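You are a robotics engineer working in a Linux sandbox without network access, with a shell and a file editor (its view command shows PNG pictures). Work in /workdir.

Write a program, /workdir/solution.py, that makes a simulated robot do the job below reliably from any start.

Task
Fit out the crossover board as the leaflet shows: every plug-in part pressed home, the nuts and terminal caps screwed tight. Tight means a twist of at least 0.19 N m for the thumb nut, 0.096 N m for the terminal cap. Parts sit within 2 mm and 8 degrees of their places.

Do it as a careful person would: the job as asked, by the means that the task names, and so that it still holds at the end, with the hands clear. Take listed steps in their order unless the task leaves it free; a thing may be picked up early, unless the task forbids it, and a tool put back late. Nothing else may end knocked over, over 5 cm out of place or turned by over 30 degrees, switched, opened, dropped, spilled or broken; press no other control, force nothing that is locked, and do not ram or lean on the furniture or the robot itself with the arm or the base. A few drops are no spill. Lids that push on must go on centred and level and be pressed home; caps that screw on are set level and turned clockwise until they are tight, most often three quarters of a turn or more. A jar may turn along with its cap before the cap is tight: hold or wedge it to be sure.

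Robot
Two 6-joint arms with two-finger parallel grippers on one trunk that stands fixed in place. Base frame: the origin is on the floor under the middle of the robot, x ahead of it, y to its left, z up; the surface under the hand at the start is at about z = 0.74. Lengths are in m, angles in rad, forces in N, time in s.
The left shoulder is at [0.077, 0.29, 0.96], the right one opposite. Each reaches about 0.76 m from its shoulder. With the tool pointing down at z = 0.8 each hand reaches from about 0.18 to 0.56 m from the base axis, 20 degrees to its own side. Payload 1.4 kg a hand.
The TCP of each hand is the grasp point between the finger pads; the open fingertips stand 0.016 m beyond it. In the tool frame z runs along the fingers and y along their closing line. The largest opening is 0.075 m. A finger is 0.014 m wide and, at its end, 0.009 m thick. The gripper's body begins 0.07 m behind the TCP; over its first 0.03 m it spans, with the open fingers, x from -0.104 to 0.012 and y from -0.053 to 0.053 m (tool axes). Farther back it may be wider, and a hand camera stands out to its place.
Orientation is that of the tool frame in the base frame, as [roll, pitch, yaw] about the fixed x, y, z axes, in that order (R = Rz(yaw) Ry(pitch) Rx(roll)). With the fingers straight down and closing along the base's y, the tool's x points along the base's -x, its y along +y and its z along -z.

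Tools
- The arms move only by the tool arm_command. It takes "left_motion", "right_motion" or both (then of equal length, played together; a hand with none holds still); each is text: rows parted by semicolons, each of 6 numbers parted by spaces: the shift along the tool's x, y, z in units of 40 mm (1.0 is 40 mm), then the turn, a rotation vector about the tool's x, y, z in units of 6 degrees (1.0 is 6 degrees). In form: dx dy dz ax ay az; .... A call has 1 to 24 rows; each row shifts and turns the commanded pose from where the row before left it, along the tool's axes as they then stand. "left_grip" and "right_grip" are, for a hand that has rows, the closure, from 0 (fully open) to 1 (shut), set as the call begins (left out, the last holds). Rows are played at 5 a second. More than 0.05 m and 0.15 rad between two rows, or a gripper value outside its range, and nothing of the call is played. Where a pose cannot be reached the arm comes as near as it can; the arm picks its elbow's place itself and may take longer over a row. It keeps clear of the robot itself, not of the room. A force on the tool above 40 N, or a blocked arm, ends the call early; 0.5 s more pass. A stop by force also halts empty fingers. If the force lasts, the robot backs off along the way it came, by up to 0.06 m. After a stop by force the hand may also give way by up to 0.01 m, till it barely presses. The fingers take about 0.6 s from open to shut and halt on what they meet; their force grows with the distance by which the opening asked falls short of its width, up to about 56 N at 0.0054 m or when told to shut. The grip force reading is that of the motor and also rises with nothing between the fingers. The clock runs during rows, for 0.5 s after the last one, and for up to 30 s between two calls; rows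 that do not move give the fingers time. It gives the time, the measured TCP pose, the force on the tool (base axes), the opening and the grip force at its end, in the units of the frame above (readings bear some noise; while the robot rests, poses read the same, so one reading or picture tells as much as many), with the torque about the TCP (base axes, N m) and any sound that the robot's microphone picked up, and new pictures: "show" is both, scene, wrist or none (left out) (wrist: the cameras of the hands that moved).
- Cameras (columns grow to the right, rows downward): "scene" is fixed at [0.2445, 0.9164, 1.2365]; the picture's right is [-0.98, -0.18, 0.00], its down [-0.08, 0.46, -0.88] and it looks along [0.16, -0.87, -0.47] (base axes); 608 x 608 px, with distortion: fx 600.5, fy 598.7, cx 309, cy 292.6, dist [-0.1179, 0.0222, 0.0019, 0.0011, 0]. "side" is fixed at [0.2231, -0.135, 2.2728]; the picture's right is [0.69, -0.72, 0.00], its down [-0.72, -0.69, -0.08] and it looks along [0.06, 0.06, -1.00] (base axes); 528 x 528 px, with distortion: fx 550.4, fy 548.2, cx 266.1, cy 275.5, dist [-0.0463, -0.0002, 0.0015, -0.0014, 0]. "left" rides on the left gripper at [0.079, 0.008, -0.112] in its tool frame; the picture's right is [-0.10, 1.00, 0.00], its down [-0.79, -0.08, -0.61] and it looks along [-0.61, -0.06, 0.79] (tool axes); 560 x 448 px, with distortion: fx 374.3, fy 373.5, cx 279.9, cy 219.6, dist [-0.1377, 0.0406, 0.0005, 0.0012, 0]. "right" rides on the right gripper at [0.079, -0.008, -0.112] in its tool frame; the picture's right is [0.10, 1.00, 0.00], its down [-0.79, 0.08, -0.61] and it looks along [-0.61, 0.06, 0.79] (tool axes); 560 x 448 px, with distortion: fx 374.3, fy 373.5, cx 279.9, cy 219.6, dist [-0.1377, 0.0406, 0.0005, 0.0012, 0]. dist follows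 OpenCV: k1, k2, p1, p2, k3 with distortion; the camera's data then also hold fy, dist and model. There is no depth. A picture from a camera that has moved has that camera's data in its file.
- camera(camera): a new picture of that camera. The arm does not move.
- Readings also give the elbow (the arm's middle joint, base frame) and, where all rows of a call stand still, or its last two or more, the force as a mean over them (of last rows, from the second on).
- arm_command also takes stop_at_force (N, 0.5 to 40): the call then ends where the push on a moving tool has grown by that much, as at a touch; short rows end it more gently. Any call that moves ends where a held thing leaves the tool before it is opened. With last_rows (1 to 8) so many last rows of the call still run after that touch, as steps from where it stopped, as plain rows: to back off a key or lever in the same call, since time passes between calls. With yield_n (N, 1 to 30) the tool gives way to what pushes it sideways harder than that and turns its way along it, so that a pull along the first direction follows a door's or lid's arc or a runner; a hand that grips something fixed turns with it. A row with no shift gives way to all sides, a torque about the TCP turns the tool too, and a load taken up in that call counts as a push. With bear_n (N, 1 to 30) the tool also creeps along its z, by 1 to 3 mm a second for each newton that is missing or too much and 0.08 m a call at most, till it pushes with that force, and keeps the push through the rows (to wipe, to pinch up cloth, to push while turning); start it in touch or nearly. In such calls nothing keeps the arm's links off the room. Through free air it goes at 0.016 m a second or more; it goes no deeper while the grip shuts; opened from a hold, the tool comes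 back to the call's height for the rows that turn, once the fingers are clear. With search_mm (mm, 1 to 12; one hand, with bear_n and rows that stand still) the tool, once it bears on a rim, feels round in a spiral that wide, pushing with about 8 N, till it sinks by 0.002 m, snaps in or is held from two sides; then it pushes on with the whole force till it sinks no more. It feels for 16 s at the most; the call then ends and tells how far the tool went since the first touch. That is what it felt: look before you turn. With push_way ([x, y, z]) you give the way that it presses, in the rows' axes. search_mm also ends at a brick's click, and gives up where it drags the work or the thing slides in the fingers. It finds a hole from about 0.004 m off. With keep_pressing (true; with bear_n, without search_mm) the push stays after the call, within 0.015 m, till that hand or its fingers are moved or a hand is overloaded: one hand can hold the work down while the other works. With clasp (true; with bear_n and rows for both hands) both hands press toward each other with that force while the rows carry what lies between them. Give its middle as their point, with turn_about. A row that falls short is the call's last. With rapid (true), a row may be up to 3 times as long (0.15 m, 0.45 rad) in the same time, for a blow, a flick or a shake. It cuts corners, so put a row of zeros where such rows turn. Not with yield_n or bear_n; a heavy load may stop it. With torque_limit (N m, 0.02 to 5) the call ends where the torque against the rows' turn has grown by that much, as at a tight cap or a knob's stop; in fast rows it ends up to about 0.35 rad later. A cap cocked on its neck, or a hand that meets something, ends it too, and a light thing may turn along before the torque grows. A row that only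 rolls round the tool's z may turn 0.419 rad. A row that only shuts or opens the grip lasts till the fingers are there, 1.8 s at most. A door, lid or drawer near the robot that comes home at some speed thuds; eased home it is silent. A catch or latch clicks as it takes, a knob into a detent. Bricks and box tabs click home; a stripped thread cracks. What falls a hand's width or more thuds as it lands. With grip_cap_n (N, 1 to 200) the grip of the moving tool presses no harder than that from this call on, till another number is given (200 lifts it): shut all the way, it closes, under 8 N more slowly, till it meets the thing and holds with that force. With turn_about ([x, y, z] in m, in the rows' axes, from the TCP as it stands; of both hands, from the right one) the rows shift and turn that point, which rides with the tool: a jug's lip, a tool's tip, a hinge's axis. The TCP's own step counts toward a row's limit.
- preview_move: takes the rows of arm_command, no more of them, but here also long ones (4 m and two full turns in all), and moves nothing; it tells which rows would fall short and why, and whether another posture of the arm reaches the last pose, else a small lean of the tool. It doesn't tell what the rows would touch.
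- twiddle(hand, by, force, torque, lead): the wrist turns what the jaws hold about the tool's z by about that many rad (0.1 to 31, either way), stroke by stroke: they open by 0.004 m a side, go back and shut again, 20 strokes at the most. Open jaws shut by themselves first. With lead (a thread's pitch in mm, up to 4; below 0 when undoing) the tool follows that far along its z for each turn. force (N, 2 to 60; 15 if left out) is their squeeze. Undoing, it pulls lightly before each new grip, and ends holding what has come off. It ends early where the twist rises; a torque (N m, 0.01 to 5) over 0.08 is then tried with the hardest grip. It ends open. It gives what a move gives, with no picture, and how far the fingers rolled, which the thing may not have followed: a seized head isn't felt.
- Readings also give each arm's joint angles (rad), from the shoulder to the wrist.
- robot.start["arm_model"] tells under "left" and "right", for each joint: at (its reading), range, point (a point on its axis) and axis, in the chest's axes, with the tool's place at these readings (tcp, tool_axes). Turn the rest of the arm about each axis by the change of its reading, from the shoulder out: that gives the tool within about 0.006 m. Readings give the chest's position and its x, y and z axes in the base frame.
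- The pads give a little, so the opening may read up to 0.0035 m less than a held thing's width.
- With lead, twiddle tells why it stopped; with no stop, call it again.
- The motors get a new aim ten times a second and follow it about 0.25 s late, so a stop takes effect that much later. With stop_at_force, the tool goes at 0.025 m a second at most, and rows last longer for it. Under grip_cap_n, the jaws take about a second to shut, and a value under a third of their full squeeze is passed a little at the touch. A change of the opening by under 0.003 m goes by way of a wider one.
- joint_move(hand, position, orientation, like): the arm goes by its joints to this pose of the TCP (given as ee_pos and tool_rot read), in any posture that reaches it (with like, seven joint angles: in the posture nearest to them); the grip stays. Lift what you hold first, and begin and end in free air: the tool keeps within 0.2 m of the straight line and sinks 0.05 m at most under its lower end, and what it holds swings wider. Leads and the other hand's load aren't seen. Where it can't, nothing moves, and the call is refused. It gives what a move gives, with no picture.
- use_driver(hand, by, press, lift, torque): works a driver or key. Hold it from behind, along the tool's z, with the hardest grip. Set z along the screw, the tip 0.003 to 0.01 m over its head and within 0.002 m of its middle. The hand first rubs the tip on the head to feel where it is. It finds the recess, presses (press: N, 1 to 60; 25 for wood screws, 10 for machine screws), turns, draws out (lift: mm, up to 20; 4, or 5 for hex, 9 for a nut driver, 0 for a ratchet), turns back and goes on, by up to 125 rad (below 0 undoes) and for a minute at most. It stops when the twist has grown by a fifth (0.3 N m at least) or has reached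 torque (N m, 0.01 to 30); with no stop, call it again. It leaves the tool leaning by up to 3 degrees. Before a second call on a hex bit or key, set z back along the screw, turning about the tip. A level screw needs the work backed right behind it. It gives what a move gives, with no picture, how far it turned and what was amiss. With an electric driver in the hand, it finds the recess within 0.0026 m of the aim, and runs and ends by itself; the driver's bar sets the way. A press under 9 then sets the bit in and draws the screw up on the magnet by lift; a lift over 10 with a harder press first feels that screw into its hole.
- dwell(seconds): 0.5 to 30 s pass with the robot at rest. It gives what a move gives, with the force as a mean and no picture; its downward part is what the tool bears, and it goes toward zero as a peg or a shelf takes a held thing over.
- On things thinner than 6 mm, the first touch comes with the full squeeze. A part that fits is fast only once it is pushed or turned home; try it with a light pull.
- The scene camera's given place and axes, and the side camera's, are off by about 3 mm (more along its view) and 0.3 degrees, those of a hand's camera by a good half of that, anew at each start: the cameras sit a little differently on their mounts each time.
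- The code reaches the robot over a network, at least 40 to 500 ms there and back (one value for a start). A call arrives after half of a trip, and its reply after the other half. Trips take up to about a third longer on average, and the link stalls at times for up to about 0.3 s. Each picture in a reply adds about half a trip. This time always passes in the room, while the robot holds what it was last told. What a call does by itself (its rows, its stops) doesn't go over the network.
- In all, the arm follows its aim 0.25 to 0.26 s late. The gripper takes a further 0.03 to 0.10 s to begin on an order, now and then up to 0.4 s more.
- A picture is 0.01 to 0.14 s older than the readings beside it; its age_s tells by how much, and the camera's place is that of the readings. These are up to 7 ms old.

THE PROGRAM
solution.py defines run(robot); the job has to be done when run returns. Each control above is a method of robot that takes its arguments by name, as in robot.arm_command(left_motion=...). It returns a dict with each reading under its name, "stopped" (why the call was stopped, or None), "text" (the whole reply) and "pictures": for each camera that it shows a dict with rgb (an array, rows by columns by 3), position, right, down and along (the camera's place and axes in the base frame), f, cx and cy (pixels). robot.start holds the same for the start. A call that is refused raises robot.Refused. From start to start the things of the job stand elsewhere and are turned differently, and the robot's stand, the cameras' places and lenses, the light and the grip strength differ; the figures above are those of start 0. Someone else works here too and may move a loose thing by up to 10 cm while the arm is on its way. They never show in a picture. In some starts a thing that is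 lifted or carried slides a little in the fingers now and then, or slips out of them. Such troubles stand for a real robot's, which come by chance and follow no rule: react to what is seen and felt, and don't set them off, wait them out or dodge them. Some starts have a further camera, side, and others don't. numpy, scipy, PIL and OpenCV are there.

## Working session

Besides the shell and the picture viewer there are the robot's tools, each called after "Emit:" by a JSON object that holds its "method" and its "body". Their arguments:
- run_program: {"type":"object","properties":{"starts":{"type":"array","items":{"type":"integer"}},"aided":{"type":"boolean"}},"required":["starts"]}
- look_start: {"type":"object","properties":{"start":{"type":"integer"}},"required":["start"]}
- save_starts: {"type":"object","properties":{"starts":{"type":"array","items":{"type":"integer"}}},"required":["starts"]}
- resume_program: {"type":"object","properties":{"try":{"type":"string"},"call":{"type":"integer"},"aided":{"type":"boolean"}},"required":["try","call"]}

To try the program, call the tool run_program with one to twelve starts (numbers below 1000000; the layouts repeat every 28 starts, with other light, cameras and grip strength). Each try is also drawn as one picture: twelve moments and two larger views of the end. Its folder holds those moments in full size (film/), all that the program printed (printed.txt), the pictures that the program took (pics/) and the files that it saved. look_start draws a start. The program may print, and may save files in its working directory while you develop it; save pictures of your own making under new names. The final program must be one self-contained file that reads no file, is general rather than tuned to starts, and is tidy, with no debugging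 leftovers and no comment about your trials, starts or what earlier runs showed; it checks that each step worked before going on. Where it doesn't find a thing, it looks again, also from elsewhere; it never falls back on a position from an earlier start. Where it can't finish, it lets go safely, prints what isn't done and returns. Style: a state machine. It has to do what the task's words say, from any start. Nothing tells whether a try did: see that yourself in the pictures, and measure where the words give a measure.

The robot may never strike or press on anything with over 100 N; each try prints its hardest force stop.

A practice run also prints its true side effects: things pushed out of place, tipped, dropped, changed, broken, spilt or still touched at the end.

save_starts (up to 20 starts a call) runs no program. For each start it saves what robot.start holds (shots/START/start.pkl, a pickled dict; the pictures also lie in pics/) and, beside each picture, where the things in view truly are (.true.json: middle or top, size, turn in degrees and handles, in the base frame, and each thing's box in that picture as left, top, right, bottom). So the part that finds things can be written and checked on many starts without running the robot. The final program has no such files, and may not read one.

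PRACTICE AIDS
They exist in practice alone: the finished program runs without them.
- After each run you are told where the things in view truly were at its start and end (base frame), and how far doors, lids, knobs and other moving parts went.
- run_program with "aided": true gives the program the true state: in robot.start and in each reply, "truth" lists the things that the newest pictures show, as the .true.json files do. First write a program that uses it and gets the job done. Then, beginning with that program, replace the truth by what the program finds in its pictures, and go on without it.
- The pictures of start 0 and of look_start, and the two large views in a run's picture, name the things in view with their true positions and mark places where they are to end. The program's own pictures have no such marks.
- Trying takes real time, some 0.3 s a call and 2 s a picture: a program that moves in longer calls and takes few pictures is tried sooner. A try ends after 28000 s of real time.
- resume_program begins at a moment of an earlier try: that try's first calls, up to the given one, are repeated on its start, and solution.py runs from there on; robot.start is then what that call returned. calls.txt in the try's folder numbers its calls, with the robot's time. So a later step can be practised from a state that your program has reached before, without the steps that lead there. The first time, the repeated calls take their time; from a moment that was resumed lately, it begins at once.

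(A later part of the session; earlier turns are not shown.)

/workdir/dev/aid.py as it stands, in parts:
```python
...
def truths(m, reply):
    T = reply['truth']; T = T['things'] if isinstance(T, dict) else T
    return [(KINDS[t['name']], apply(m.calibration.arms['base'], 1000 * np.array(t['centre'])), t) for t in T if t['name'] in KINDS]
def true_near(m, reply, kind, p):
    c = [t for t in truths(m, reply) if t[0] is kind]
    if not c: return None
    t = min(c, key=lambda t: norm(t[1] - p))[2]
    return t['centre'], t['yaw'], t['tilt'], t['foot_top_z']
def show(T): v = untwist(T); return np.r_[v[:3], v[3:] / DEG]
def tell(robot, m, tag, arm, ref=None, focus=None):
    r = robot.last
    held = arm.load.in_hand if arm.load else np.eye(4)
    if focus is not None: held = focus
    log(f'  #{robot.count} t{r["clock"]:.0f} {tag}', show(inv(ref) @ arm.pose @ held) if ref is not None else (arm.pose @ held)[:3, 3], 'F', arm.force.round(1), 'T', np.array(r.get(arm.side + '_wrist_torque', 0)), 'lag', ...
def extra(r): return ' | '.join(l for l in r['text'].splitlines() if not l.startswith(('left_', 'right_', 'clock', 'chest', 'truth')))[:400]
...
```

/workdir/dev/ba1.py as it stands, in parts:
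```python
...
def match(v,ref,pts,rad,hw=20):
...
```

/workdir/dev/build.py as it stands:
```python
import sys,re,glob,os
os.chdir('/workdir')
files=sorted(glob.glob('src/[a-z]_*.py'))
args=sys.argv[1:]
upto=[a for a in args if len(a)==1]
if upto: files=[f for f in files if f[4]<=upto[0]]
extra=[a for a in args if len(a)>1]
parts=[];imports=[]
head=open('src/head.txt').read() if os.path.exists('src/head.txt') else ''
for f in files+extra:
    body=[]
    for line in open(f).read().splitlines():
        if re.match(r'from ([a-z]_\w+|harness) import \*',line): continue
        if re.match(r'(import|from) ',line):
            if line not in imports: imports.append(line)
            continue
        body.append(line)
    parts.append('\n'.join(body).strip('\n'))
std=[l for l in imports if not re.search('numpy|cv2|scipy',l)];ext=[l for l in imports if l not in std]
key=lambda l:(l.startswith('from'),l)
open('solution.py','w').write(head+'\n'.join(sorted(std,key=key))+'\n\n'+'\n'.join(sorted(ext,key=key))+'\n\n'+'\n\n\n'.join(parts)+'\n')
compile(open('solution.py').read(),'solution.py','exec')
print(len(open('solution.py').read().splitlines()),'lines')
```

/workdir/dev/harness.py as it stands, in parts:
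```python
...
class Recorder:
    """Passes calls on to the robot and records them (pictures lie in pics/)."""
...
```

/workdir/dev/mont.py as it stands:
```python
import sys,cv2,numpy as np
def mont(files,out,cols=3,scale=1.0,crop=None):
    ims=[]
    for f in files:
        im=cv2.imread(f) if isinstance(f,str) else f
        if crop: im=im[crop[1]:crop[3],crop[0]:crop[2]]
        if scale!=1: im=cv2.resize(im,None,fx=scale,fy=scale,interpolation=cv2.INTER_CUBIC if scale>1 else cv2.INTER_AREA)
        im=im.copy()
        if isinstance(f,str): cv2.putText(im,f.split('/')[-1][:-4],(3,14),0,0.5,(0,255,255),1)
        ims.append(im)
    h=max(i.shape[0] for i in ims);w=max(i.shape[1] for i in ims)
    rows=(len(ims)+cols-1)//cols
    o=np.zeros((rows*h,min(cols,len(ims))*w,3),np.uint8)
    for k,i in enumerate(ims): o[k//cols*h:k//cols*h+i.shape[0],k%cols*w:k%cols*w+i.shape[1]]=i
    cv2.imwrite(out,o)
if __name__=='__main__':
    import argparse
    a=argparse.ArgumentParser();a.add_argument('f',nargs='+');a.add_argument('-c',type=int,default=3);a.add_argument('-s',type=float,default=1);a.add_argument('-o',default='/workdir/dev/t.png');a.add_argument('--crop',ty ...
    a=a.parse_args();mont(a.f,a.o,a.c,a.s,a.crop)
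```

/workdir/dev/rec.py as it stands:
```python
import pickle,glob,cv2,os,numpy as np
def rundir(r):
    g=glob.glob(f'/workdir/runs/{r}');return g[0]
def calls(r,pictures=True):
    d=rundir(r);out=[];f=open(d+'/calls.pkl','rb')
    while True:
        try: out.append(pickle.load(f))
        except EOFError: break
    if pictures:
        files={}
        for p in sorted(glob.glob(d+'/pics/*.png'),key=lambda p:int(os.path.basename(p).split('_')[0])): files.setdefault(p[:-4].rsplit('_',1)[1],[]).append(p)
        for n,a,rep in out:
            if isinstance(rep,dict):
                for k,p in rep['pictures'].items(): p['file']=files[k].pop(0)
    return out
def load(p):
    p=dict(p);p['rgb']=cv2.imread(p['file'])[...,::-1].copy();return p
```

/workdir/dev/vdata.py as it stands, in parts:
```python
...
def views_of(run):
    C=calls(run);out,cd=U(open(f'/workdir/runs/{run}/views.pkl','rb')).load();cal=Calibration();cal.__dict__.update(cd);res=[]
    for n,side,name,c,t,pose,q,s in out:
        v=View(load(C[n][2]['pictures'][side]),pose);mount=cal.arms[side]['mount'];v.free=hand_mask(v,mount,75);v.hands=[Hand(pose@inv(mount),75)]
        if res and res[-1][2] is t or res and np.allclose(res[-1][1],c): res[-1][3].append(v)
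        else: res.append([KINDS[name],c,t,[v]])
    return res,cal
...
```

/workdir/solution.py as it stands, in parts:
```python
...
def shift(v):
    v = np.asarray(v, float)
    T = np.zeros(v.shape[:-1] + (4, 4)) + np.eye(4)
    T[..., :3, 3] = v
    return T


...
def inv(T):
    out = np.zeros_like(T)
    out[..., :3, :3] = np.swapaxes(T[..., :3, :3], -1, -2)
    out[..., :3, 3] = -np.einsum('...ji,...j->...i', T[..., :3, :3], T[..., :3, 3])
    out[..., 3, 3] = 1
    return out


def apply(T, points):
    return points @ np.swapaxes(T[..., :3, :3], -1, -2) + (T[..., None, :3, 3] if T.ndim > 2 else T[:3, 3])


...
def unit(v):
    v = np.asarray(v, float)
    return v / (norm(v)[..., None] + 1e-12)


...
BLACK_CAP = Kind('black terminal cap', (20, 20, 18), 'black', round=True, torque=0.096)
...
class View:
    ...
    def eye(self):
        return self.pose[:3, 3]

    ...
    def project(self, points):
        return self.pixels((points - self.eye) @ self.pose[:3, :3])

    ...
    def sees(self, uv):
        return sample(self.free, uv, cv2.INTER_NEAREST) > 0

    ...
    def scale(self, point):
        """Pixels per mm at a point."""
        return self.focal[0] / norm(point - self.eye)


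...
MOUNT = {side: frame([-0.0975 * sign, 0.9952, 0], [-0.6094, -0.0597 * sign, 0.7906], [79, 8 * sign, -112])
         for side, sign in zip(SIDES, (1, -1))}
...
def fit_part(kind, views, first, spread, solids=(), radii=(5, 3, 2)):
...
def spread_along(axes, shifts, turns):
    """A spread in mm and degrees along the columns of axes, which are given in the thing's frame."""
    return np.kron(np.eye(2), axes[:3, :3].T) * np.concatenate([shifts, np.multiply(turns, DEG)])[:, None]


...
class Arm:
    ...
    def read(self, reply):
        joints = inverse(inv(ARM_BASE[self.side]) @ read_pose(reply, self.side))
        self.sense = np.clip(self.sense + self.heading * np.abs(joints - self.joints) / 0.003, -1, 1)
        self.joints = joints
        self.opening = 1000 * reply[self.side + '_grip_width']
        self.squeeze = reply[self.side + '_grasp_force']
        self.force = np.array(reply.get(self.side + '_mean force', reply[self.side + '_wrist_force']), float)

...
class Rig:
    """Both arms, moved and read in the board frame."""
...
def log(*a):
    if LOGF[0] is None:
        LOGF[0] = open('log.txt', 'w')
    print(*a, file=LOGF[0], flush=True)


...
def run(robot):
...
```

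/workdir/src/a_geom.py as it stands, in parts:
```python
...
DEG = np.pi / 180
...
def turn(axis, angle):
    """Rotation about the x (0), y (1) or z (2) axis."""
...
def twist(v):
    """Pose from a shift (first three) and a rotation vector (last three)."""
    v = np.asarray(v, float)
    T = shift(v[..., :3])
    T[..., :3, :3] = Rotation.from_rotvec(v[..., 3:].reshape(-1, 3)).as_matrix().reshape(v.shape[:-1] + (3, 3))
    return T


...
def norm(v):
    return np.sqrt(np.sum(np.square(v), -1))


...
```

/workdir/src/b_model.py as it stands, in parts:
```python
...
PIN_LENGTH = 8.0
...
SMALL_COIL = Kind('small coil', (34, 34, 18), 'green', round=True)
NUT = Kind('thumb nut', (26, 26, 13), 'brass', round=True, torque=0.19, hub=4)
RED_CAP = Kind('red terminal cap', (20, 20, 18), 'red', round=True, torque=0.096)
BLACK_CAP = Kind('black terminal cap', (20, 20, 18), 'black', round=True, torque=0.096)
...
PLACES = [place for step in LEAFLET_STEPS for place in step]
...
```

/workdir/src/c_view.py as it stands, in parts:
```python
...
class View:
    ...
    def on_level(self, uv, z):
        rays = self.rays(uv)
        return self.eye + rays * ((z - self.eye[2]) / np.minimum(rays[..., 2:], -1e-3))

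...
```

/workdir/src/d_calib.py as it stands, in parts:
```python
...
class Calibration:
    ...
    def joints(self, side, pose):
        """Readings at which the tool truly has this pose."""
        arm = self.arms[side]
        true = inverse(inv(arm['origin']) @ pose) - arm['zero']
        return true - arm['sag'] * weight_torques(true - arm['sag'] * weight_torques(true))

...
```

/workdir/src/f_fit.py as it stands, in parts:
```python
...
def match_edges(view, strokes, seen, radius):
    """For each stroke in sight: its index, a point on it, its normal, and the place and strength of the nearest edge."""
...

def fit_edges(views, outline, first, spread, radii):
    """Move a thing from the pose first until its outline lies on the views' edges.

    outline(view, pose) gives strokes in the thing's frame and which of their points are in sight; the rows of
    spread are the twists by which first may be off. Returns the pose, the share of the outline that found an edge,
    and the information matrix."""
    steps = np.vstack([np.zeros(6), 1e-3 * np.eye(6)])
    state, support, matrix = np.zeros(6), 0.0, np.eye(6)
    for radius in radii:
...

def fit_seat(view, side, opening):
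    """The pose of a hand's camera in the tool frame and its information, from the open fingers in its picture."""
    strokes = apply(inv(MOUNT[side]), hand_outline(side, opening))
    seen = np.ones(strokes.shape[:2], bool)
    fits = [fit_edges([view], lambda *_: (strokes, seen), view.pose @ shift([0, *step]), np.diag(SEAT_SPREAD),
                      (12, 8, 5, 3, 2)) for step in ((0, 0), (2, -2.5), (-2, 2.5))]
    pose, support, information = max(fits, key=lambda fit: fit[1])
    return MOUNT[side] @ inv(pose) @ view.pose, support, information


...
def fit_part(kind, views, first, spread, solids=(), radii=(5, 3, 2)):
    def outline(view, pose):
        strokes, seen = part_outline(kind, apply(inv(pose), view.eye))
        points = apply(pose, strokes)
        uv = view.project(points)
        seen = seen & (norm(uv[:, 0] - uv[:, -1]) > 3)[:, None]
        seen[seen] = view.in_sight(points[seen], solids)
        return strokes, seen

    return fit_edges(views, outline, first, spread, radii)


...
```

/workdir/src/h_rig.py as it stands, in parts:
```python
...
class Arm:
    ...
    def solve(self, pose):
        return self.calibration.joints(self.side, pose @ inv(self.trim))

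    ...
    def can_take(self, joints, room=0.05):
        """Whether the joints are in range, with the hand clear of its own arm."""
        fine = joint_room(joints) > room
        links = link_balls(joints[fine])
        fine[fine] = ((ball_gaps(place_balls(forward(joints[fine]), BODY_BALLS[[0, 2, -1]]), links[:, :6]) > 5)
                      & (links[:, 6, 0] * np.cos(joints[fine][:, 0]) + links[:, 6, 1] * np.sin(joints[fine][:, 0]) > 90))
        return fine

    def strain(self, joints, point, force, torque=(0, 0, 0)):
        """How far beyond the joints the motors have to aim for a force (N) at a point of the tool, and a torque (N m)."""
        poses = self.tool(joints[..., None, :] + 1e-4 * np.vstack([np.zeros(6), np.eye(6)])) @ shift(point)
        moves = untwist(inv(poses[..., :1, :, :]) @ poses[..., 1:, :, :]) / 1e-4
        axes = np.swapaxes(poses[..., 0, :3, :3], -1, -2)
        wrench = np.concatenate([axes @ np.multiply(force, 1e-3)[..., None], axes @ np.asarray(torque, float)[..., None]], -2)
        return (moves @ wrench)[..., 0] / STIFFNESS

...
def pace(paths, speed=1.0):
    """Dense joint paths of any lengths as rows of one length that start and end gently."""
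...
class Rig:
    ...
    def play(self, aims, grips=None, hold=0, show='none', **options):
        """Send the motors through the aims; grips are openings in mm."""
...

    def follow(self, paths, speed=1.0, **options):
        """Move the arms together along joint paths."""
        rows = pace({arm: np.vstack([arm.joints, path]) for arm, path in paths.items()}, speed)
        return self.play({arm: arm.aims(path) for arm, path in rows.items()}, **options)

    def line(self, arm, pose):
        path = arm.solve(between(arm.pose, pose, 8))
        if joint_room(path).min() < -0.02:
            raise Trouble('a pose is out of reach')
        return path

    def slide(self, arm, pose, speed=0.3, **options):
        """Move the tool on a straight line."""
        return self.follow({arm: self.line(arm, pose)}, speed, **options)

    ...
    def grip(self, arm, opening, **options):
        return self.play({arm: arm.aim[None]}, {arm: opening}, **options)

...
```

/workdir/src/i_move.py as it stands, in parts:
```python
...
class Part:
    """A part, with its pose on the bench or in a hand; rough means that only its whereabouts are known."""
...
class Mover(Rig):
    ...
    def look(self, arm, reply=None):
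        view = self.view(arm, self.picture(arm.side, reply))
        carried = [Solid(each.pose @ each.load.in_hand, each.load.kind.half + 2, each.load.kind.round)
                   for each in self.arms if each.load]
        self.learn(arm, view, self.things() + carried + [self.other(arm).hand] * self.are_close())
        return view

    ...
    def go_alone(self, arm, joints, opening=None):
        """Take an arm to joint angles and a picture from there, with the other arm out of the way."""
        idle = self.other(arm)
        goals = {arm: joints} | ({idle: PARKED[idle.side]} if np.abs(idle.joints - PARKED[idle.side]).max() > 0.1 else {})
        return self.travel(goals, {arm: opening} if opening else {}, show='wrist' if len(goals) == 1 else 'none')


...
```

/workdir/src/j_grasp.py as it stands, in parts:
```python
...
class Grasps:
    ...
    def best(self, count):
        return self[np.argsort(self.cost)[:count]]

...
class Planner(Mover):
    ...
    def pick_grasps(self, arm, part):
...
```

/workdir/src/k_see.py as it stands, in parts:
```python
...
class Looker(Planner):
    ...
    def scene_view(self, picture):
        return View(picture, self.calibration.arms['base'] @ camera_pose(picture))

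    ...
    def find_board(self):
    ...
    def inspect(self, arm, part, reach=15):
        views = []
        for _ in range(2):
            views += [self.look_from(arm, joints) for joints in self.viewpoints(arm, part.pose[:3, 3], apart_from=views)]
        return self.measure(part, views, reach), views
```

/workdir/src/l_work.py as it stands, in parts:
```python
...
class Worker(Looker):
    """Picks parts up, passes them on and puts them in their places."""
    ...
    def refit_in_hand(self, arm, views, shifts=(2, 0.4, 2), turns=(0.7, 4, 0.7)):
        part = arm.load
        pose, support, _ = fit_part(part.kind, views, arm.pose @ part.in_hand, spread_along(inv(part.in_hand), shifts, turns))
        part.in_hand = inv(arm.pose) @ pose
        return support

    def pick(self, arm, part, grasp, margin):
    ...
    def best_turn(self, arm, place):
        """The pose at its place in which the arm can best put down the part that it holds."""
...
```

```bash
cd /workdir; cat runs/013_start14/log.txt | cut -c1-220
```

```text
small coil inspect 0.8550395286343789 [ -28.62 -203.32   -6.24]
233 [  0.     0.     7.67   0.   180.     0.  ] 7.0
pick (np.float64(0.815376891420839), np.float64(0.7550571053348459)) [ 0.58 -0.04  0.29  0.02 -0.17 -0.  ]
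  #24 t51 lifted [ -29.63 -203.7    21.13] F [ 0.8  1.4 -2.4] T [0.02 0.   0.  ] lag [ -1. -10.  -8.  10.   1.   7.] op 32.0 59.7 
inhand 0.7394119248497656 [-0.3   0.04  0.22 -0.3  -2.23 -0.01] trim [-0.25 -0.3  -0.17  0.03  0.    0.08]
  #26 t55 hover [ 0.11 -1.36 34.27 -0.47 -2.35 -0.53] F [ 0.2 -0.7  1.8] T [ 0.01 -0.01 -0.01] lag [-2.  8. -3.  2. -0. -2.] op 32.0 60.2 
  #27 t58 peck (4, 0) [ 2.74  3.81 27.24  0.52 -0.41  0.04] F [0.9 0.6 3.4] T [-0.04  0.02  0.01] lag [-2. 23. -0. -1.  6. -3.] op 32.0 60.2 
  #28 t62 peck (0, 3) [ 0.09 -0.91 19.15 -0.31 -0.26 -0.04] F [ 0.7 -0.1 -0.1] T [ 0.01  0.01 -0.03] lag [ 1.  7. -6.  7.  2.  1.] op 32.0 60.1 
  #29 t65 peck (-2, 0) [ 0.15 -1.25 20.23  0.09 -0.43 -0.12] F [-0.6  0.1  0.2] T [-0.03  0.   -0.03] lag [-0.  5.  3.  7.  2. -3.] op 32.0 60.5 
  #30 t68 peck (0, 0) [ 0.21 -0.73 19.9   0.19 -0.3   0.07] F [0.1 0.2 0.4] T [0.02 0.01 0.03] lag [-1.  9. -6. 13.  5. -0.] op 32.0 59.7 
  #31 t71 peck (0, 0) [ 0.   -0.87 19.7   0.14 -0.2  -0.07] F [-1.4 -0.7  0.4] T [0.   0.02 0.  ] lag [-0.  8. -6. 12.  6. -2.] op 32.0 59.2 
  #32 t74 down [ 0.4   0.17  0.6  -0.03 -0.14 -0.1 ] F [-1.4 -0.9  2.5] T [-0.01 -0.04  0.  ] lag [ 0. 13.  7. -8.  6. -2.] op 32.0 60.1 
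([0.405, -0.035, 0.766], 134.0, 2, [0.756, 0.776])
  #33 t75 opened [ 0.42  0.22  1.27 -0.02 -0.15 -0.1 ] F [-1.4 -1.2  1.1] T [ 0.02 -0.03 -0.02] lag [ 0.  1.  1. -2.  0.  0.] op 45.6 0.0 
([0.406, -0.035, 0.765], 134.0, 0, [0.756, 0.774])
thumb nut inspect 0.7477536294195075 [  45.07 -261.6   -10.17]
246 [  0.     0.    11.5   90.   155.88   0.  ] 7.0
pick (np.float64(0.7640128214345542), np.float64(0.7570472874021741)) [-0.37  0.61  1.18  2.21  1.41  0.02]
  #44 t94 lifted [  47.21 -261.59   19.46] F [ 0.5 -0.3 -1.4] T [0.02 0.   0.04] lag [ -1. -12.  -1.   4.   1.  -1.] op 24.7 59.5 
span 170.0 230
inhand 0.7990760814328504 [-0.01 -0.04  0.16 -0.23 -0.16 -0.  ] trim [-0.63  0.46  0.05 -0.03  0.04  0.05]
  #47 t103 hover [ 1.09 -0.21 16.44 -0.23 -0.42  0.03] F [0.5 1.  0.3] T [0.01 0.   0.  ] lag [ 3.  3.  8. -7.  7.  8.] op 24.7 59.8 
  #48 t106 peck (4, 0) [-3.82 -0.3   8.81 -0.31  0.23  0.04] F [1.  1.4 4. ] T [-0.02  0.08 -0.03] lag [-2. 19.  8. -4. -2. -2.] op 24.7 59.6 
  #49 t109 peck (0, 3) [-0.1   0.33  5.51  0.05 -0.12 -0.15] F [-1.3 -1.   2.4] T [ 0.06 -0.1  -0.02] lag [ 1. 14.  1. -0. -7. -1.] op 24.7 60.1 
  #50 t112 peck (-2, 0) [ 0.32  0.65  5.38 -0.11  0.49 -0.07] F [-0.1  0.3  2.4] T [ 0.02  0.   -0.01] lag [ 1. 12.  2. 11. -7.  0.] op 24.7 59.9 
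  #51 t116 peck (0, 0) [ 0.16  0.26  5.36 -0.22  0.09  0.07] F [-1.2 -0.8  2.5] T [ 0.04 -0.04 -0.01] lag [-1. 12.  4.  3. -3.  1.] op 24.7 60.1 
  #52 t119 peck (0, 0) [ 0.26 -0.97  5.56 -0.17  0.12  0.32] F [0.3 0.1 2.1] T [-0.05  0.04  0.03] lag [-3. 12.  4.  3. -4.  2.] op 24.7 60.3 
  #54 t128 stroke 0 [  -0.9     0.41    4.13   -0.09    0.22 -169.36] F [0.8 0.8 2.4] T [-0.14 -0.03  0.05] lag [ 1.  5. 10. -1.  3. 10.] op 25.3 10.5 
     ([0.405, -0.035, 0.786], 36.0, 0, [0.78, 0.793]) []
  #57 t136 back [ 0.12  0.27  1.18 -0.03 -0.3  -0.34] F [1.  0.9 0. ] T [ 0.02  0.02 -0.04] lag [ 1. -9.  5.  1.  2. -4.] op 36.3 0.0 
  #60 t148 stroke 1 [  -0.69    0.24   -0.35   -0.01    0.39 -169.36] F [1.8 0.5 2.7] T [ 0.01 -0.02  0.05] lag [ 0.  5. 10. -1.  1.  9.] op 24.9 10.5 
     ([0.405, -0.035, 0.786], -129.0, 0, [0.779, 0.792]) []
  #63 t156 back [ 0.99  0.8  -4.32  0.   -0.46 -0.22] F [-0.4  0.4 -0.4] T [ 0.   -0.01 -0.01] lag [  1. -10.   2.   1.   1.  -1.] op 37.2 0.1 
  #66 t169 stroke 2 [  -1.13    0.47   -4.18   -0.17    0.17 -169.42] F [1.3 0.7 2.8] T [-0.1  -0.04  0.02] lag [ 2.  6. 11. -2.  4.  9.] op 32.5 8.0 
     ([0.405, -0.035, 0.786], -129.0, 0, [0.779, 0.792]) []
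  #69 t177 back [ 1.12  1.12 -7.72 -0.15 -0.23 -0.4 ] F [ 3.3  3.2 -1.6] T [-0.02  0.03  0.04] lag [ 3. -5. -5.  8.  4. -3.] op 36.5 0.1 
  #72 t188 stroke 3 [  -0.74   -0.04   -9.17    0.12    0.18 -169.54] F [1.4 1.1 2.5] T [ 0.01 -0.05  0.01] lag [ 1.  4. 13. -6.  3.  6.] op 32.5 6.6 
     ([0.405, -0.035, 0.786], -129.0, 0, [0.779, 0.792]) []
  #75 t196 back [  0.71   1.76 -14.32  -0.11  -0.21  -0.34] F [0.5 1.6 1. ] T [-0.01 -0.02  0.01] lag [ 4. -9. -5. 12.  3. -0.] op 36.5 0.0 
  #78 t209 stroke 4 [  -0.89   -0.23  -14.61   -0.41   -0.09 -169.54] F [1.7 1.  2.7] T [-0.07  0.02  0.05] lag [ 2. 10.  4.  3.  7.  7.] op 32.6 7.0 
     ([0.405, -0.035, 0.786], -129.0, 0, [0.779, 0.792]) []
  #81 t217 back [ -0.05   2.98 -18.24   0.29  -0.04  -0.7 ] F [1.2 0.5 0.5] T [ 0.01 -0.03 -0.03] lag [ 3. -8. -2.  9. -4. -7.] op 36.8 0.0 
  #84 t228 stroke 5 [  -0.26   -0.56  -18.51   -0.12   -0.2  -169.48] F [0.4 0.7 2.2] T [-0.08  0.05  0.02] lag [ 1.  9.  6. -1.  8.  7.] op 32.5 10.0 
     ([0.405, -0.035, 0.786], -129.0, 0, [0.779, 0.792]) []
  #87 t236 back [ -3.36  10.29 -18.51   1.67   0.5   -1.59] F [-0.7 -0.9  2.8] T [ 0.08 -0.08 -0.03] lag [ 10.  -7.   9.   3. -30. -15.] op 36.5 0.1 
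  #90 t247 stroke 6 [   5.5    -5.76  -19.13    1.42   -1.99 -169.15] F [0.2 1.8 2.4] T [-0.04  0.05  0.04] lag [ -3.   9.   1. -15.  29.   8.] op 31.7 7.5 
     ([0.405, -0.035, 0.786], -129.0, 0, [0.779, 0.792]) []
  #93 t255 back [ -2.61   9.96 -18.38   1.86   0.8   -1.74] F [ 0.9 -0.7  1.7] T [ 0.04 -0.07 -0.03] lag [  9.  -0.  -1.  11. -34. -21.] op 36.6 0.1 
  #95 t262 stroke 7 [  8.14   7.37 -18.48   2.49  -0.44 -74.69] F [-0.6  0.1 -0.5] T [-0.01 -0.01 -0.05] lag [-4. 10. -0. -6.  7.  7.] op 30.7 7.5 stopped in row 13 (right hand): the torque grew by the amount asked; the 
     ([0.405, -0.035, 0.786], -129.0, 0, [0.779, 0.792]) [' stopped in row 13 (right hand): the torque grew by the amount asked; the commanded pose is now the measured one']
  #96 t262 hard [  7.86   7.61 -18.71   2.29  -0.54 -74.86] F [0.3 0.3 0.3] T [ 0.   -0.01 -0.01] lag [ 2. -0. -0.  2.  3. -1.] op 30.0 54.5 
  #97 t264 twist 0.1 [  7.89   8.15 -18.93   2.16  -0.5  -75.32] F [-0.9 -1.3  2. ] T [ 0.   -0.06  0.03] lag [ 1.  6. -1.  1. -1.  4.] op 30.0 55.4 
     ([0.405, -0.035, 0.786], -129.0, 0, [0.779, 0.792]) []
  #98 t265 twist 0.15 [  7.56   8.38 -18.78   2.16  -0.42 -75.9 ] F [-2.2 -1.6  0.7] T [-0.04 -0.07  0.06] lag [-1.  4.  5. -4. -3.  6.] op 30.0 54.7 
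     ([0.405, -0.035, 0.786], -129.0, 0, [0.779, 0.792]) []
  #99 t267 twist 0.2 [  7.59   8.36 -18.94   2.14  -0.47 -76.47] F [-1.3 -0.4  1.3] T [-0.04 -0.02  0.08] lag [-1.  4.  4. -4. -2. 11.] op 30.0 54.1 
     ([0.405, -0.035, 0.786], -129.0, 0, [0.779, 0.792]) []
  #100 t268 twist 0.3 [  7.68   8.1  -18.81   1.96  -0.49 -77.33] F [-1.  -0.1  2.2] T [-0.05 -0.12  0.08] lag [-2.  6.  1. -1. -1. 16.] op 30.0 54.1 
     ([0.405, -0.035, 0.786], -129.0, 0, [0.779, 0.792]) []
  #101 t270 twist 0.4 [  7.94   7.96 -18.76   1.68  -0.62 -78.87] F [-2.1 -0.5  1.2] T [-0.07 -0.06  0.06] lag [-2.  7.  1. -0.  3. 16.] op 30.0 54.8 
     ([0.405, -0.035, 0.786], -129.0, 0, [0.779, 0.792]) []
  #102 t271 twist 0.6 [  8.14   7.84 -18.66   1.44  -0.68 -81.56] F [0.2 0.5 1.5] T [-0.06 -0.04  0.08] lag [-3.  5.  3. -1.  1. 17.] op 30.0 54.3 
     ([0.405, -0.035, 0.786], -129.0, 0, [0.779, 0.792]) []
  #103 t273 twist 0.8 [  8.8    6.87 -18.51   1.16  -0.74 -85.97] F [0.2 0.6 0.8] T [-0.07 -0.02  0.03] lag [-5.  6.  2.  1.  1.  8.] op 30.0 54.4 
     ([0.405, -0.035, 0.786], -129.0, 0, [0.779, 0.792]) []
  #104 t274 twist 1.2 [  9.25   6.09 -18.66   0.56  -0.71 -92.9 ] F [0.7 0.8 1.2] T [-0.05 -0.03  0.06] lag [-5.  9. -4. 10.  2.  8.] op 30.0 54.4 
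     ([0.405, -0.035, 0.786], -129.0, 0, [0.779, 0.792]) []
  #105 t275 eased [  9.33   5.59 -18.19   0.43  -0.95 -92.82] F [ 2.7  2.8 -0.6] T [-0.02 -0.07 -0.05] lag [ 0.  1.  1. -2.  4.  2.] op 30.0 54.3 
  #106 t276 opened [  9.73   5.23 -18.05   0.29  -1.29 -92.97] F [-1.1 -0.9  0.5] T [-0.02 -0.09  0.02] lag [ 1.  0.  0. -2.  6. -1.] op 44.1 0.0 
([0.405, -0.035, 0.786], -129.0, 0, [0.779, 0.792])
black terminal cap inspect 0.5151389309022513 [ 162.75 -178.32   -5.47]
236 [   0.      0.      7.76  142.8  -109.58    0.  ] 7.0
pick (np.float64(0.5804512540516512), np.float64(0.7666020095371381)) [ 0.71 -1.83  2.85 -0.02 -0.28  0.27]
  #119 t295 lifted [ 165.2  -181.2    26.76] F [-0.7  0.1 -0.6] T [ 0.01 -0.05 -0.02] lag [  1. -12.  -1.   4.   6.   2.] op 19.6 60.5 
span 170.0 235
inhand 0.7219562835194772 [ 0.33 -1.1   1.77  0.4   0.26 -0.  ] trim [-0.53  0.28  0.06  0.    0.03 -0.06]
  #121 t299 hover [-0.44 -0.52 18.49  0.77  0.53  0.25] F [ 0.6 -0.1  0.5] T [-0.01  0.    0.  ] lag [  5.   4.  10. -11.  12.   1.] op 19.6 60.2 
  #122 t302 peck (4, 0) [ 3.95 -2.24 14.96  0.36 -0.07 -0.02] F [-1.4 -0.1  8.5] T [-0.11  0.07 -0.02] lag [  0.  31.  21. -36.  -2.   0.] op 19.6 60.4 
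  #123 t305 peck (0, 3) [ 4.22 -1.02 15.08 -0.36 -0.57 -0.17] F [0.7 0.4 7.3] T [-0.05  0.06  0.04] lag [  3.  31.  19. -23. -14.   1.] op 19.6 59.9 
  #124 t308 peck (-2, 0) [-0.8   0.31 14.77 -0.71 -0.38  0.07] F [-1.2 -0.4  9. ] T [-0.03  0.01  0.04] lag [ -0.  29.  19. -25. -21.   2.] op 19.6 60.6 
  #125 t312 peck (0, 0) [-3.26  1.04 14.62 -0.29  0.25 -0.02] F [-2.7 -1.1  9. ] T [-0.01  0.02  0.01] lag [  2.  32.  16. -37. -14.   0.] op 19.6 60.1 
  #126 t315 peck (0, 0) [-0.79  0.56 14.92 -0.38 -0.06 -0.07] F [-0.9  0.4  8.9] T [-0.04  0.05 -0.02] lag [  1.  34.  12. -30. -15.  -2.] op 19.6 59.9 
  #128 t323 stroke 0 [   0.36   -0.57   15.27   -0.11    0.45 -169.08] F [0.6 0.7 3. ] T [ 0.   -0.01  0.  ] lag [  4.   3.  15. -14.  12.  17.] op 20.3 10.8 
      []
  #131 t331 back [-1.    0.58 14.26  0.29  0.38 -0.37] F [ 2.9  0.8 -1.3] T [ 0.05 -0.04  0.01] lag [-1. -4.  4. -6.  4. -5.] op 31.8 0.2 
```

```bash
cd /workdir; ls runs/013_start14; cat > dev/replay.py <<'E'
import sys,os,importlib.util,tempfile
sys.path.insert(0,'/workdir/dev')
from rec import calls,load
import numpy as np
class Done(BaseException): pass
class Replay:
    class Refused(Exception): pass
    def __init__(s,run,upto=None):
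        s.C=calls(run);s.n=0;s.upto=upto or len(s.C)-1;s.start=s.full(0)
    def full(s,n):
        r=dict(s.C[n][2]);r['pictures']={k:load(p) for k,p in r['pictures'].items()};return r
    def __getattr__(s,name):
        def call(**a):
            if s.n>=s.upto: raise Done()
            s.n+=1
            if s.C[s.n][0]!=name: print('DIVERGED at',s.n,s.C[s.n][0],name);raise Done()
            if isinstance(s.C[s.n][2],str): raise s.Refused(s.C[s.n][2])
            return s.full(s.n)
        return call
def module(path):
    spec=importlib.util.spec_from_file_location('sol',path);S=importlib.util.module_from_spec(spec);sys.modules['sol']=S;spec.loader.exec_module(S);return S
def replay(run,upto=None,path=None,prepare=None):
    """Returns the module, the rig, and the views (call number, side, view)."""
    d=f'/workdir/runs/{run}';S=module(path or d+'/solution.py');R=Replay(run,upto);rigs=[];views=[]
    init,view=S.Rig.__init__,S.Rig.view
    def init2(self,*a): rigs.append(self);init(self,*a)
    def view2(self,arm,p): v=view(self,arm,p);v.file=p['file'];views.append((R.n,arm.side,v));return v
    S.Rig.__init__,S.Rig.view=init2,view2
    if prepare: prepare(S,R)
    here=os.getcwd();os.makedirs('/tmp/replay',exist_ok=True);os.chdir('/tmp/replay')
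    try: S.run(R)
    except Done: pass
    os.chdir(here);return S,rigs[0],views
E
ls runs/013_start14/solution.py || cp solution.py runs/013_start14/; cd dev; cat > t24.py <<'E'
from replay import *
import dataclasses,cv2
from mont import mont
S,m,views=replay('013_start14');globals().update({k:v for k,v in vars(S).items() if not k.startswith('__')})
print(open('/tmp/replay/log.txt').read()[-300:])
c=np.array([162.75,-178.32,-5.5]);vs=[v for n,s,v in views if v.sees(v.project(c)) and n<112 and v.scale(c)>1.2];print([(n,round(v.scale(c),1)) for n,s,v in views if v in vs])
for D in (20,21,22):
  for H in (16,18,20,22):
    k=dataclasses.replace(BLACK_CAP,size=(D,D,H));p=shift([162.75,-178.32,-16+H/2])
    pose,sup,_=fit_part(k,vs[-3:],p,spread_along(np.eye(4),[3,3,2],[.3,.3,.3]));print(D,H,round(sup,2),pose[:3,3],pose[2,3]-H/2)
ims=[]
for v in vs[-4:]+[v for n,s,v in views if n in(119,121)]:
    cc=c if v in vs else apply(v.pose,apply(inv(MOUNT['right']),np.array([0,0,8.])))
    s=v.scale(cc);uv=v.project(cc);n=300;k=n/(2*24*s)
    M=np.array([[k,0,n/2-k*uv[0]],[0,k,n/2-k*uv[1]]]);im=cv2.warpAffine(v.rgb,M,(n,n),flags=cv2.INTER_CUBIC)[...,::-1].copy()
    im=(255*(im/255.)**0.6).astype(np.uint8);cv2.putText(im,f'{np.degrees(np.arcsin(unit(v.eye-cc)[2])):.0f}',(3,14),0,0.5,(0,0,255),1);ims.append(im)
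mont(ims,'t.png',3)
E
python t24.py
```

```text
calls.pkl
calls.txt
film
film.png
log.txt
pics
printed.txt
solution.py
runs/013_start14/solution.py
t323 stroke 0 [   0.36   -0.57   15.27   -0.11    0.45 -169.08] F [0.6 0.7 3. ] T [ 0.   -0.01  0.  ] lag [  4.   3.  15. -14.  12.  17.] op 20.3 10.8 
      []
  #131 t331 back [-1.    0.58 14.26  0.29  0.38 -0.37] F [ 2.9  0.8 -1.3] T [ 0.05 -0.04  0.01] lag [-1. -4.  4. -6.  4. -5.] op 31.8 0.2 

[(36, np.float64(1.5)), (108, np.float64(1.9)), (109, np.float64(2.1)), (110, np.float64(2.1))]
20 16 0.43 [ 163.   -177.82   -9.47] -17.470181795205747
20 18 0.52 [ 162.91 -177.76   -7.86] -16.862974592842413
20 20 0.58 [ 162.8  -177.9    -6.42] -16.4154109321402
20 22 0.56 [ 162.92 -178.06   -6.69] -17.69411202308581
21 16 0.49 [ 163.08 -178.2    -6.89] -14.894225147571532
21 18 0.68 [ 162.9  -177.88   -6.24] -15.243496145596879
21 20 0.63 [ 162.95 -177.88   -6.95] -16.951429180187816
21 22 0.54 [ 163.13 -178.03   -7.43] -18.432815853478843
22 16 0.6 [ 162.93 -177.88   -6.05] -14.046692836728683
22 18 0.52 [ 163.21 -177.81   -7.09] -16.085804034495865
22 20 0.5 [ 163.51 -177.89   -8.1 ] -18.100760283233658
22 22 0.4 [ 163.61 -178.08   -5.41] -16.40536245078857
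```

View /workdir/dev/t.png

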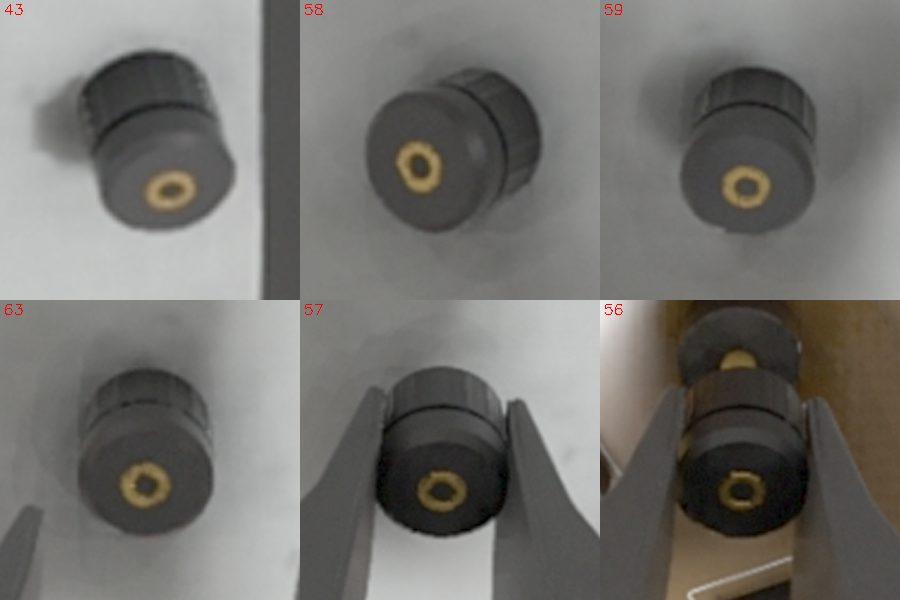

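```bash
cd /workdir; python - <<'E'
s=open('src/b_model.py').read()
s=s.replace("(20, 20, 18)","(21, 21, 19)")
open('src/b_model.py','w').write(s)
s=open('src/f_fit.py').read()
old=s[s.index("def fit_edges("):s.index("def fit_seat(")]
new='''def fit_edges(views, outline, first, spread, radii, growth=0.0):
    """Move a thing from the pose first until its outline lies on the views' edges.

    outline(view, pose) gives strokes in the thing's frame and which of their points are in sight; the rows of
    spread are the twists by which first may be off, and growth is the share by which its size may be off.
    Returns the pose, the share of the outline that found an edge, and the information matrix."""
    def placed(states):
        poses = first @ twist(states[..., :6] @ spread)
        poses[..., :3, :3] *= 1 + growth * states[..., 6:, None]
        return poses

    steps = np.vstack([np.zeros(7), 1e-3 * np.eye(7)])
    state, support, matrix = np.zeros(7), 0.0, np.eye(7)
    for radius in radii:
        matches = []
        for view in views:
            strokes, seen = outline(view, first @ twist(state[:6] @ spread))
            if np.any(seen.sum(1) >= 3):
                index, middle, across, target, strength = match_edges(view, apply(placed(state), strokes), seen, radius)
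                matches.append((view, strokes[index, middle], across, target, np.clip(strength / 0.05 - 0.3, 0, 1)))
        if not matches:
            return first, 0.0, np.linalg.inv(spread.T @ spread)
        trust = np.concatenate([match[-1] for match in matches])
        for width in np.geomspace(radius / 1.5, max(radius / 5, 0.6), 3):
            poses = placed(state + steps)
            error = np.hstack([(view.project(apply(poses, points)) * across).sum(-1) - target
                               for view, points, across, target, _ in matches])
            J = (error[1:] - error[0]).T / 1e-3
            weight = trust / (1 + (error[0] / width) ** 2) ** 2 / 0.6 ** 2
            matrix = J.T @ (J * weight[:, None]) + np.eye(7)
            change = -np.linalg.solve(matrix, J.T @ (weight * error[0]) + state)
            state = state + change
        support = np.sum(trust / (1 + ((error[0] + J @ change) / 0.9) ** 2)) / (len(trust) + 2)
    return first @ twist(state[:6] @ spread), support, np.linalg.inv(spread) @ matrix[:6, :6] @ np.linalg.inv(spread).T


'''
s=s.replace(old,new)
s=s.replace("return fit_edges(views, outline, first, spread, radii)","return fit_edges(views, outline, first, spread, radii, 0.025)")
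open('src/f_fit.py','w').write(s)
s=open('src/h_rig.py').read()
s=s.replace('''    def follow(self, paths, speed=1.0, **options):
        """Move the arms together along joint paths."""
        rows = pace({arm: np.vstack([arm.joints, path]) for arm, path in paths.items()}, speed)
        return self.play({arm: arm.aims(path) for arm, path in rows.items()}, **options)
''','''    def follow(self, paths, speed=1.0, **options):
        """Move the arms together along joint paths."""
        rows = pace({arm: np.vstack([arm.joints, path]) for arm, path in paths.items()}, speed)
        return self.play({arm: arm.aims(path) for arm, path in rows.items()}, **options)

    def press(self, arm, point, force, torque=(0, 0, 0), rows=3, **options):
        """Stay put, and build up a force at a point of the tool, and a torque."""
        goal = arm.joints + arm.strain(arm.joints, point, force, torque)
        return self.play({arm: np.linspace(arm.aim, goal, rows + 1)[1:]}, hold=2, **options)
''')
open('src/h_rig.py','w').write(s)
E
cat > dev/exp9.py <<'E'
def hover(robot, m, arm, part, place, pose=None):
    pose = m.best_turn(arm, place) if pose is None else pose; lift = place.mouth - place.z + PIN_LENGTH * bool(part.kind.pitch)
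    m.go_alone(arm, arm.solve(shift([0, 0, lift + 25]) @ pose @ inv(part.in_hand)))
    reply = m.slide(arm, shift([0, 0, lift + 7]) @ pose @ inv(part.in_hand), hold=1, show='wrist'); v = m.look(arm, reply); h0 = part.in_hand
    log('inhand', m.refit_in_hand(arm, [v], (1, .4, .7)), show(inv(h0) @ part.in_hand), 'trim', show(arm.trim))
    return pose, lift
def peck(robot, m, arm, pose, lift, off, F=2.0, **o):
    G = inv(arm.load.in_hand); point = arm.load.in_hand[:3, 3]
    q = arm.solve(shift([[off[0], off[1], lift + z] for z in (6, 6, 6, 4, 2, 0, -2, -4, -5)]) @ pose @ G)
    aims = np.vstack([q, q[-1] + arm.strain(q[-1], point, [0, 0, -F / 2]), q[-1] + arm.strain(q[-1], point, [0, 0, -F])])
    return m.play({arm: aims}, hold=2, **o)
def where(arm, pose): return (arm.pose @ arm.load.in_hand)[:3, 3] - pose[:3, 3]
def run(robot):
    robot = Recorder(robot); m = Worker(robot); t0 = time.process_time()
    try:
        m.find_board(); L, R = m.arms; arm = R
        m.parts = [Part(k, shift(c), True) for k, c, t in truths(m, robot.start)]
        m.parts.append(Part(BLACK_CAP, shift(m.scene_view(robot.start['pictures']['side']).on_level([276, 165], -7)), True))
        for kind, place in ((SMALL_COIL, PLACES[2]), (NUT, PLACES[5]), (BLACK_CAP, PLACES[7])):
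            part = min([p for p in m.parts if p.kind is kind], key=lambda p: norm(p.pose[:3, 3] - [0, -250, 0]))
            log(kind.name, 'inspect', m.inspect(arm, part, 24)[0], part.pose[:3, 3])
            part.pose = shift(part.pose[:3, 3])
            picks, margin = m.pick_grasps(arm, part)
            log('pick', m.pick(arm, part, picks.poses[0], margin[0]), show(picks.poses[0] @ part.in_hand))
            G = inv(part.in_hand); angles = np.arange(-360, 360.1, 5) * DEG; pose = None
            if kind.torque:
                q = arm.solve(place.pose @ turn(2, angles) @ G); ok = arm.can_take(q, 0.1) & (q[:, 2] > 0.6) & (np.abs(np.gradient(q[:, 5])) < 0.5)
                runs = np.split(np.arange(len(ok)), np.flatnonzero(np.diff(ok.astype(int))) + 1); best = max((r for r in runs if ok[r[0]]), key=len)
                span = min(angles[best[-1]] - angles[best[0]], 200 * DEG); pose = place.pose @ turn(2, angles[best[-1]]); log('span', span / DEG, len(best) * 5)
            pose, lift = hover(robot, m, arm, part, place, pose); G = inv(part.in_hand); point = part.in_hand[:3, 3]
            bias = np.zeros(2)
            for off in ((5, 0), (0, 4), (-3, 0), (0, -2), (0, 0)) if kind is BLACK_CAP else ((0, 0), (0, 0)):
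                r = peck(robot, m, arm, pose, lift, bias + off); p = where(arm, pose); tell(robot, m, f'peck {off}', arm, pose)
                if p[2] > lift - 2.5: bias += 0.6 * (off - p[:2])
            if kind.torque:
                width = arm.opening; z = z0 = where(arm, pose)[2]
                def swing(a, b, z, push, wait, speed, **o):
                    rows = pace({arm: arm.solve(shift([0, 0, z]) @ pose @ turn(2, np.linspace(a, b, 20)) @ G)}, speed)[arm]
                    aims = arm.aims(rows) + arm.strain(rows, point, [0, 0, -push])
                    return m.play({arm: np.vstack([arm.aim] * wait + [aims])}, hold=1, rapid=speed > 1, **o)
                for k in range(25):
                    r = swing(0, -span, z, 2.0 * (k == 0), 4 * (k > 0), 1 if k == 0 else 1.8, torque_limit=0.1, show='wrist' if kind is NUT and k % 4 == 0 else 'none', grips={arm: 0}, grip_cap_n=10); tell(robot, m, f'stroke {k}', arm, pose); log('    ', true_near(m, r, NUT, pose[:3, 3])) if r['pictures'] else 0
                    if r['stopped']: break
                    if k == 0:
                        m.press(arm, point, [0, 0, 4]); tell(robot, m, 'pull', arm, pose); m.press(arm, point, [0, 0, 0])
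                    if arm.opening < width - 5: return
                    z = max(z - 0.8 * span / 2 / np.pi, 0)
                    swing(-span, 0, z, 0, 2, 1.8, grips={arm: width + 14}); tell(robot, m, 'back', arm, pose)
                if r['stopped']:
                    log(extra(r)); arm.aim = arm.joints.copy(); m.grip(arm, 0, grip_cap_n=200, hold=3); tell(robot, m, 'hard', arm, pose)
                    for T in (0.1, 0.15, 0.2, 0.25, 0.3, 0.4, 0.5, 0.6, 0.8, 1.0, 1.3):
                        r = m.press(arm, point, [0, 0, 0], [0, 0, -T], show='wrist' if kind is NUT else 'none'); tell(robot, m, f'twist {T}', arm, pose); log('    ', true_near(m, r, NUT, pose[:3, 3]) if kind is NUT else '', extra(r).split('|')[1:])
                    m.press(arm, point, [0, 0, 0]); tell(robot, m, 'eased', arm, pose)
            else:
                q = arm.solve(shift([[0, 0, z] for z in np.linspace(where(arm, pose)[2], -1, 8)]) @ pose @ G)
                r = m.play({arm: np.vstack([q, q[-1] + arm.strain(q[-1], point, [0, 0, -2])])}, hold=2); tell(robot, m, 'down', arm, pose)
            m.play({arm: arm.joints[None]}, {arm: min(arm.opening + 14, 75)}, hold=1); arm.load = None; part.in_hand = None; part.pose = pose; part.place = place
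            r = m.slide(arm, shift([0, 0, 45]) @ arm.pose, show='wrist', hold=1); log(true_near(m, r, kind, pose[:3, 3]))
    except Exception:
        log(traceback.format_exc())
E
python dev/build.py l dev/harness.py dev/aid.py dev/exp9.py
```

```text
1858 lines
```

Emit:
{"method": "run_program", "body": {"starts": [14], "aided": true}}

```text
start 14: the program ran to its end; ended at 410 s after 133 calls; force stops 0; side effects: none; picture: runs/014_start14/film.png
truly, at the start (base frame, m): large coil middle [0.336, -0.48, 0.753], turned -47.0 degrees; medium coil middle [0.424, -0.32, 0.751], turned -133.0 degrees; small coil middle [0.32, -0.183, 0.749], turned 164.0 degrees; film capacitor middle [0.44, 0.318, 0.748], turned -160.0 degrees; box capacitor middle [0.219, -0.02, 0.746], turned 52.0 degrees; film capacitor middle [0.252, 0.41, 0.748], turned 73.0 degrees; can capacitor middle [0.525, 0.297, 0.751], turned 124.0 degrees; cement resistor middle [0.442, 0.425, 0.746], turned -11.0 degrees; power resistor middle [0.23, 0.36, 0.746], turned -175.0 degrees; cement resistor middle [0.271, 0.495, 0.746], turned -153.0 degrees; tweeter fuse middle [0.459, 0.207, 0.745], turned -119.0 degrees; link plug middle [0.512, 0.044, 0.746], turned -171.0 degrees; load plug middle [0.25, 0.272, 0.749], turned -44.0 degrees; thumb nut middle [0.396, -0.241, 0.746], turned -5.0 degrees; thumb nut middle [0.287, -0.312, 0.746], turned 84.0 degrees; thumb nut middle [0.233, -0.094, 0.746], turned -32.0 degrees
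truly, at the end (base frame, m): large coil middle [0.336, -0.48, 0.753], turned -47.0 degrees; medium coil middle [0.424, -0.32, 0.751], turned -133.0 degrees; small coil middle [0.405, -0.034, 0.765], turned 37.0 degrees; film capacitor middle [0.44, 0.318, 0.748], turned -160.0 degrees; box capacitor middle [0.219, -0.02, 0.746], turned 52.0 degrees; film capacitor middle [0.252, 0.41, 0.748], turned 73.0 degrees; can capacitor middle [0.525, 0.297, 0.751], turned 124.0 degrees; cement resistor middle [0.442, 0.425, 0.746], turned -11.0 degrees; power resistor middle [0.23, 0.36, 0.746], turned -175.0 degrees; cement resistor middle [0.271, 0.495, 0.746], turned -153.0 degrees; tweeter fuse middle [0.459, 0.207, 0.745], turned -119.0 degrees; link plug middle [0.512, 0.044, 0.746], turned -171.0 degrees; load plug middle [0.25, 0.272, 0.749], turned -44.0 degrees; thumb nut middle [0.405, -0.035, 0.78], turned 42.0 degrees; thumb nut middle [0.287, -0.312, 0.746], turned 84.0 degrees; thumb nut middle [0.233, -0.094, 0.746], turned -32.0 degrees
```

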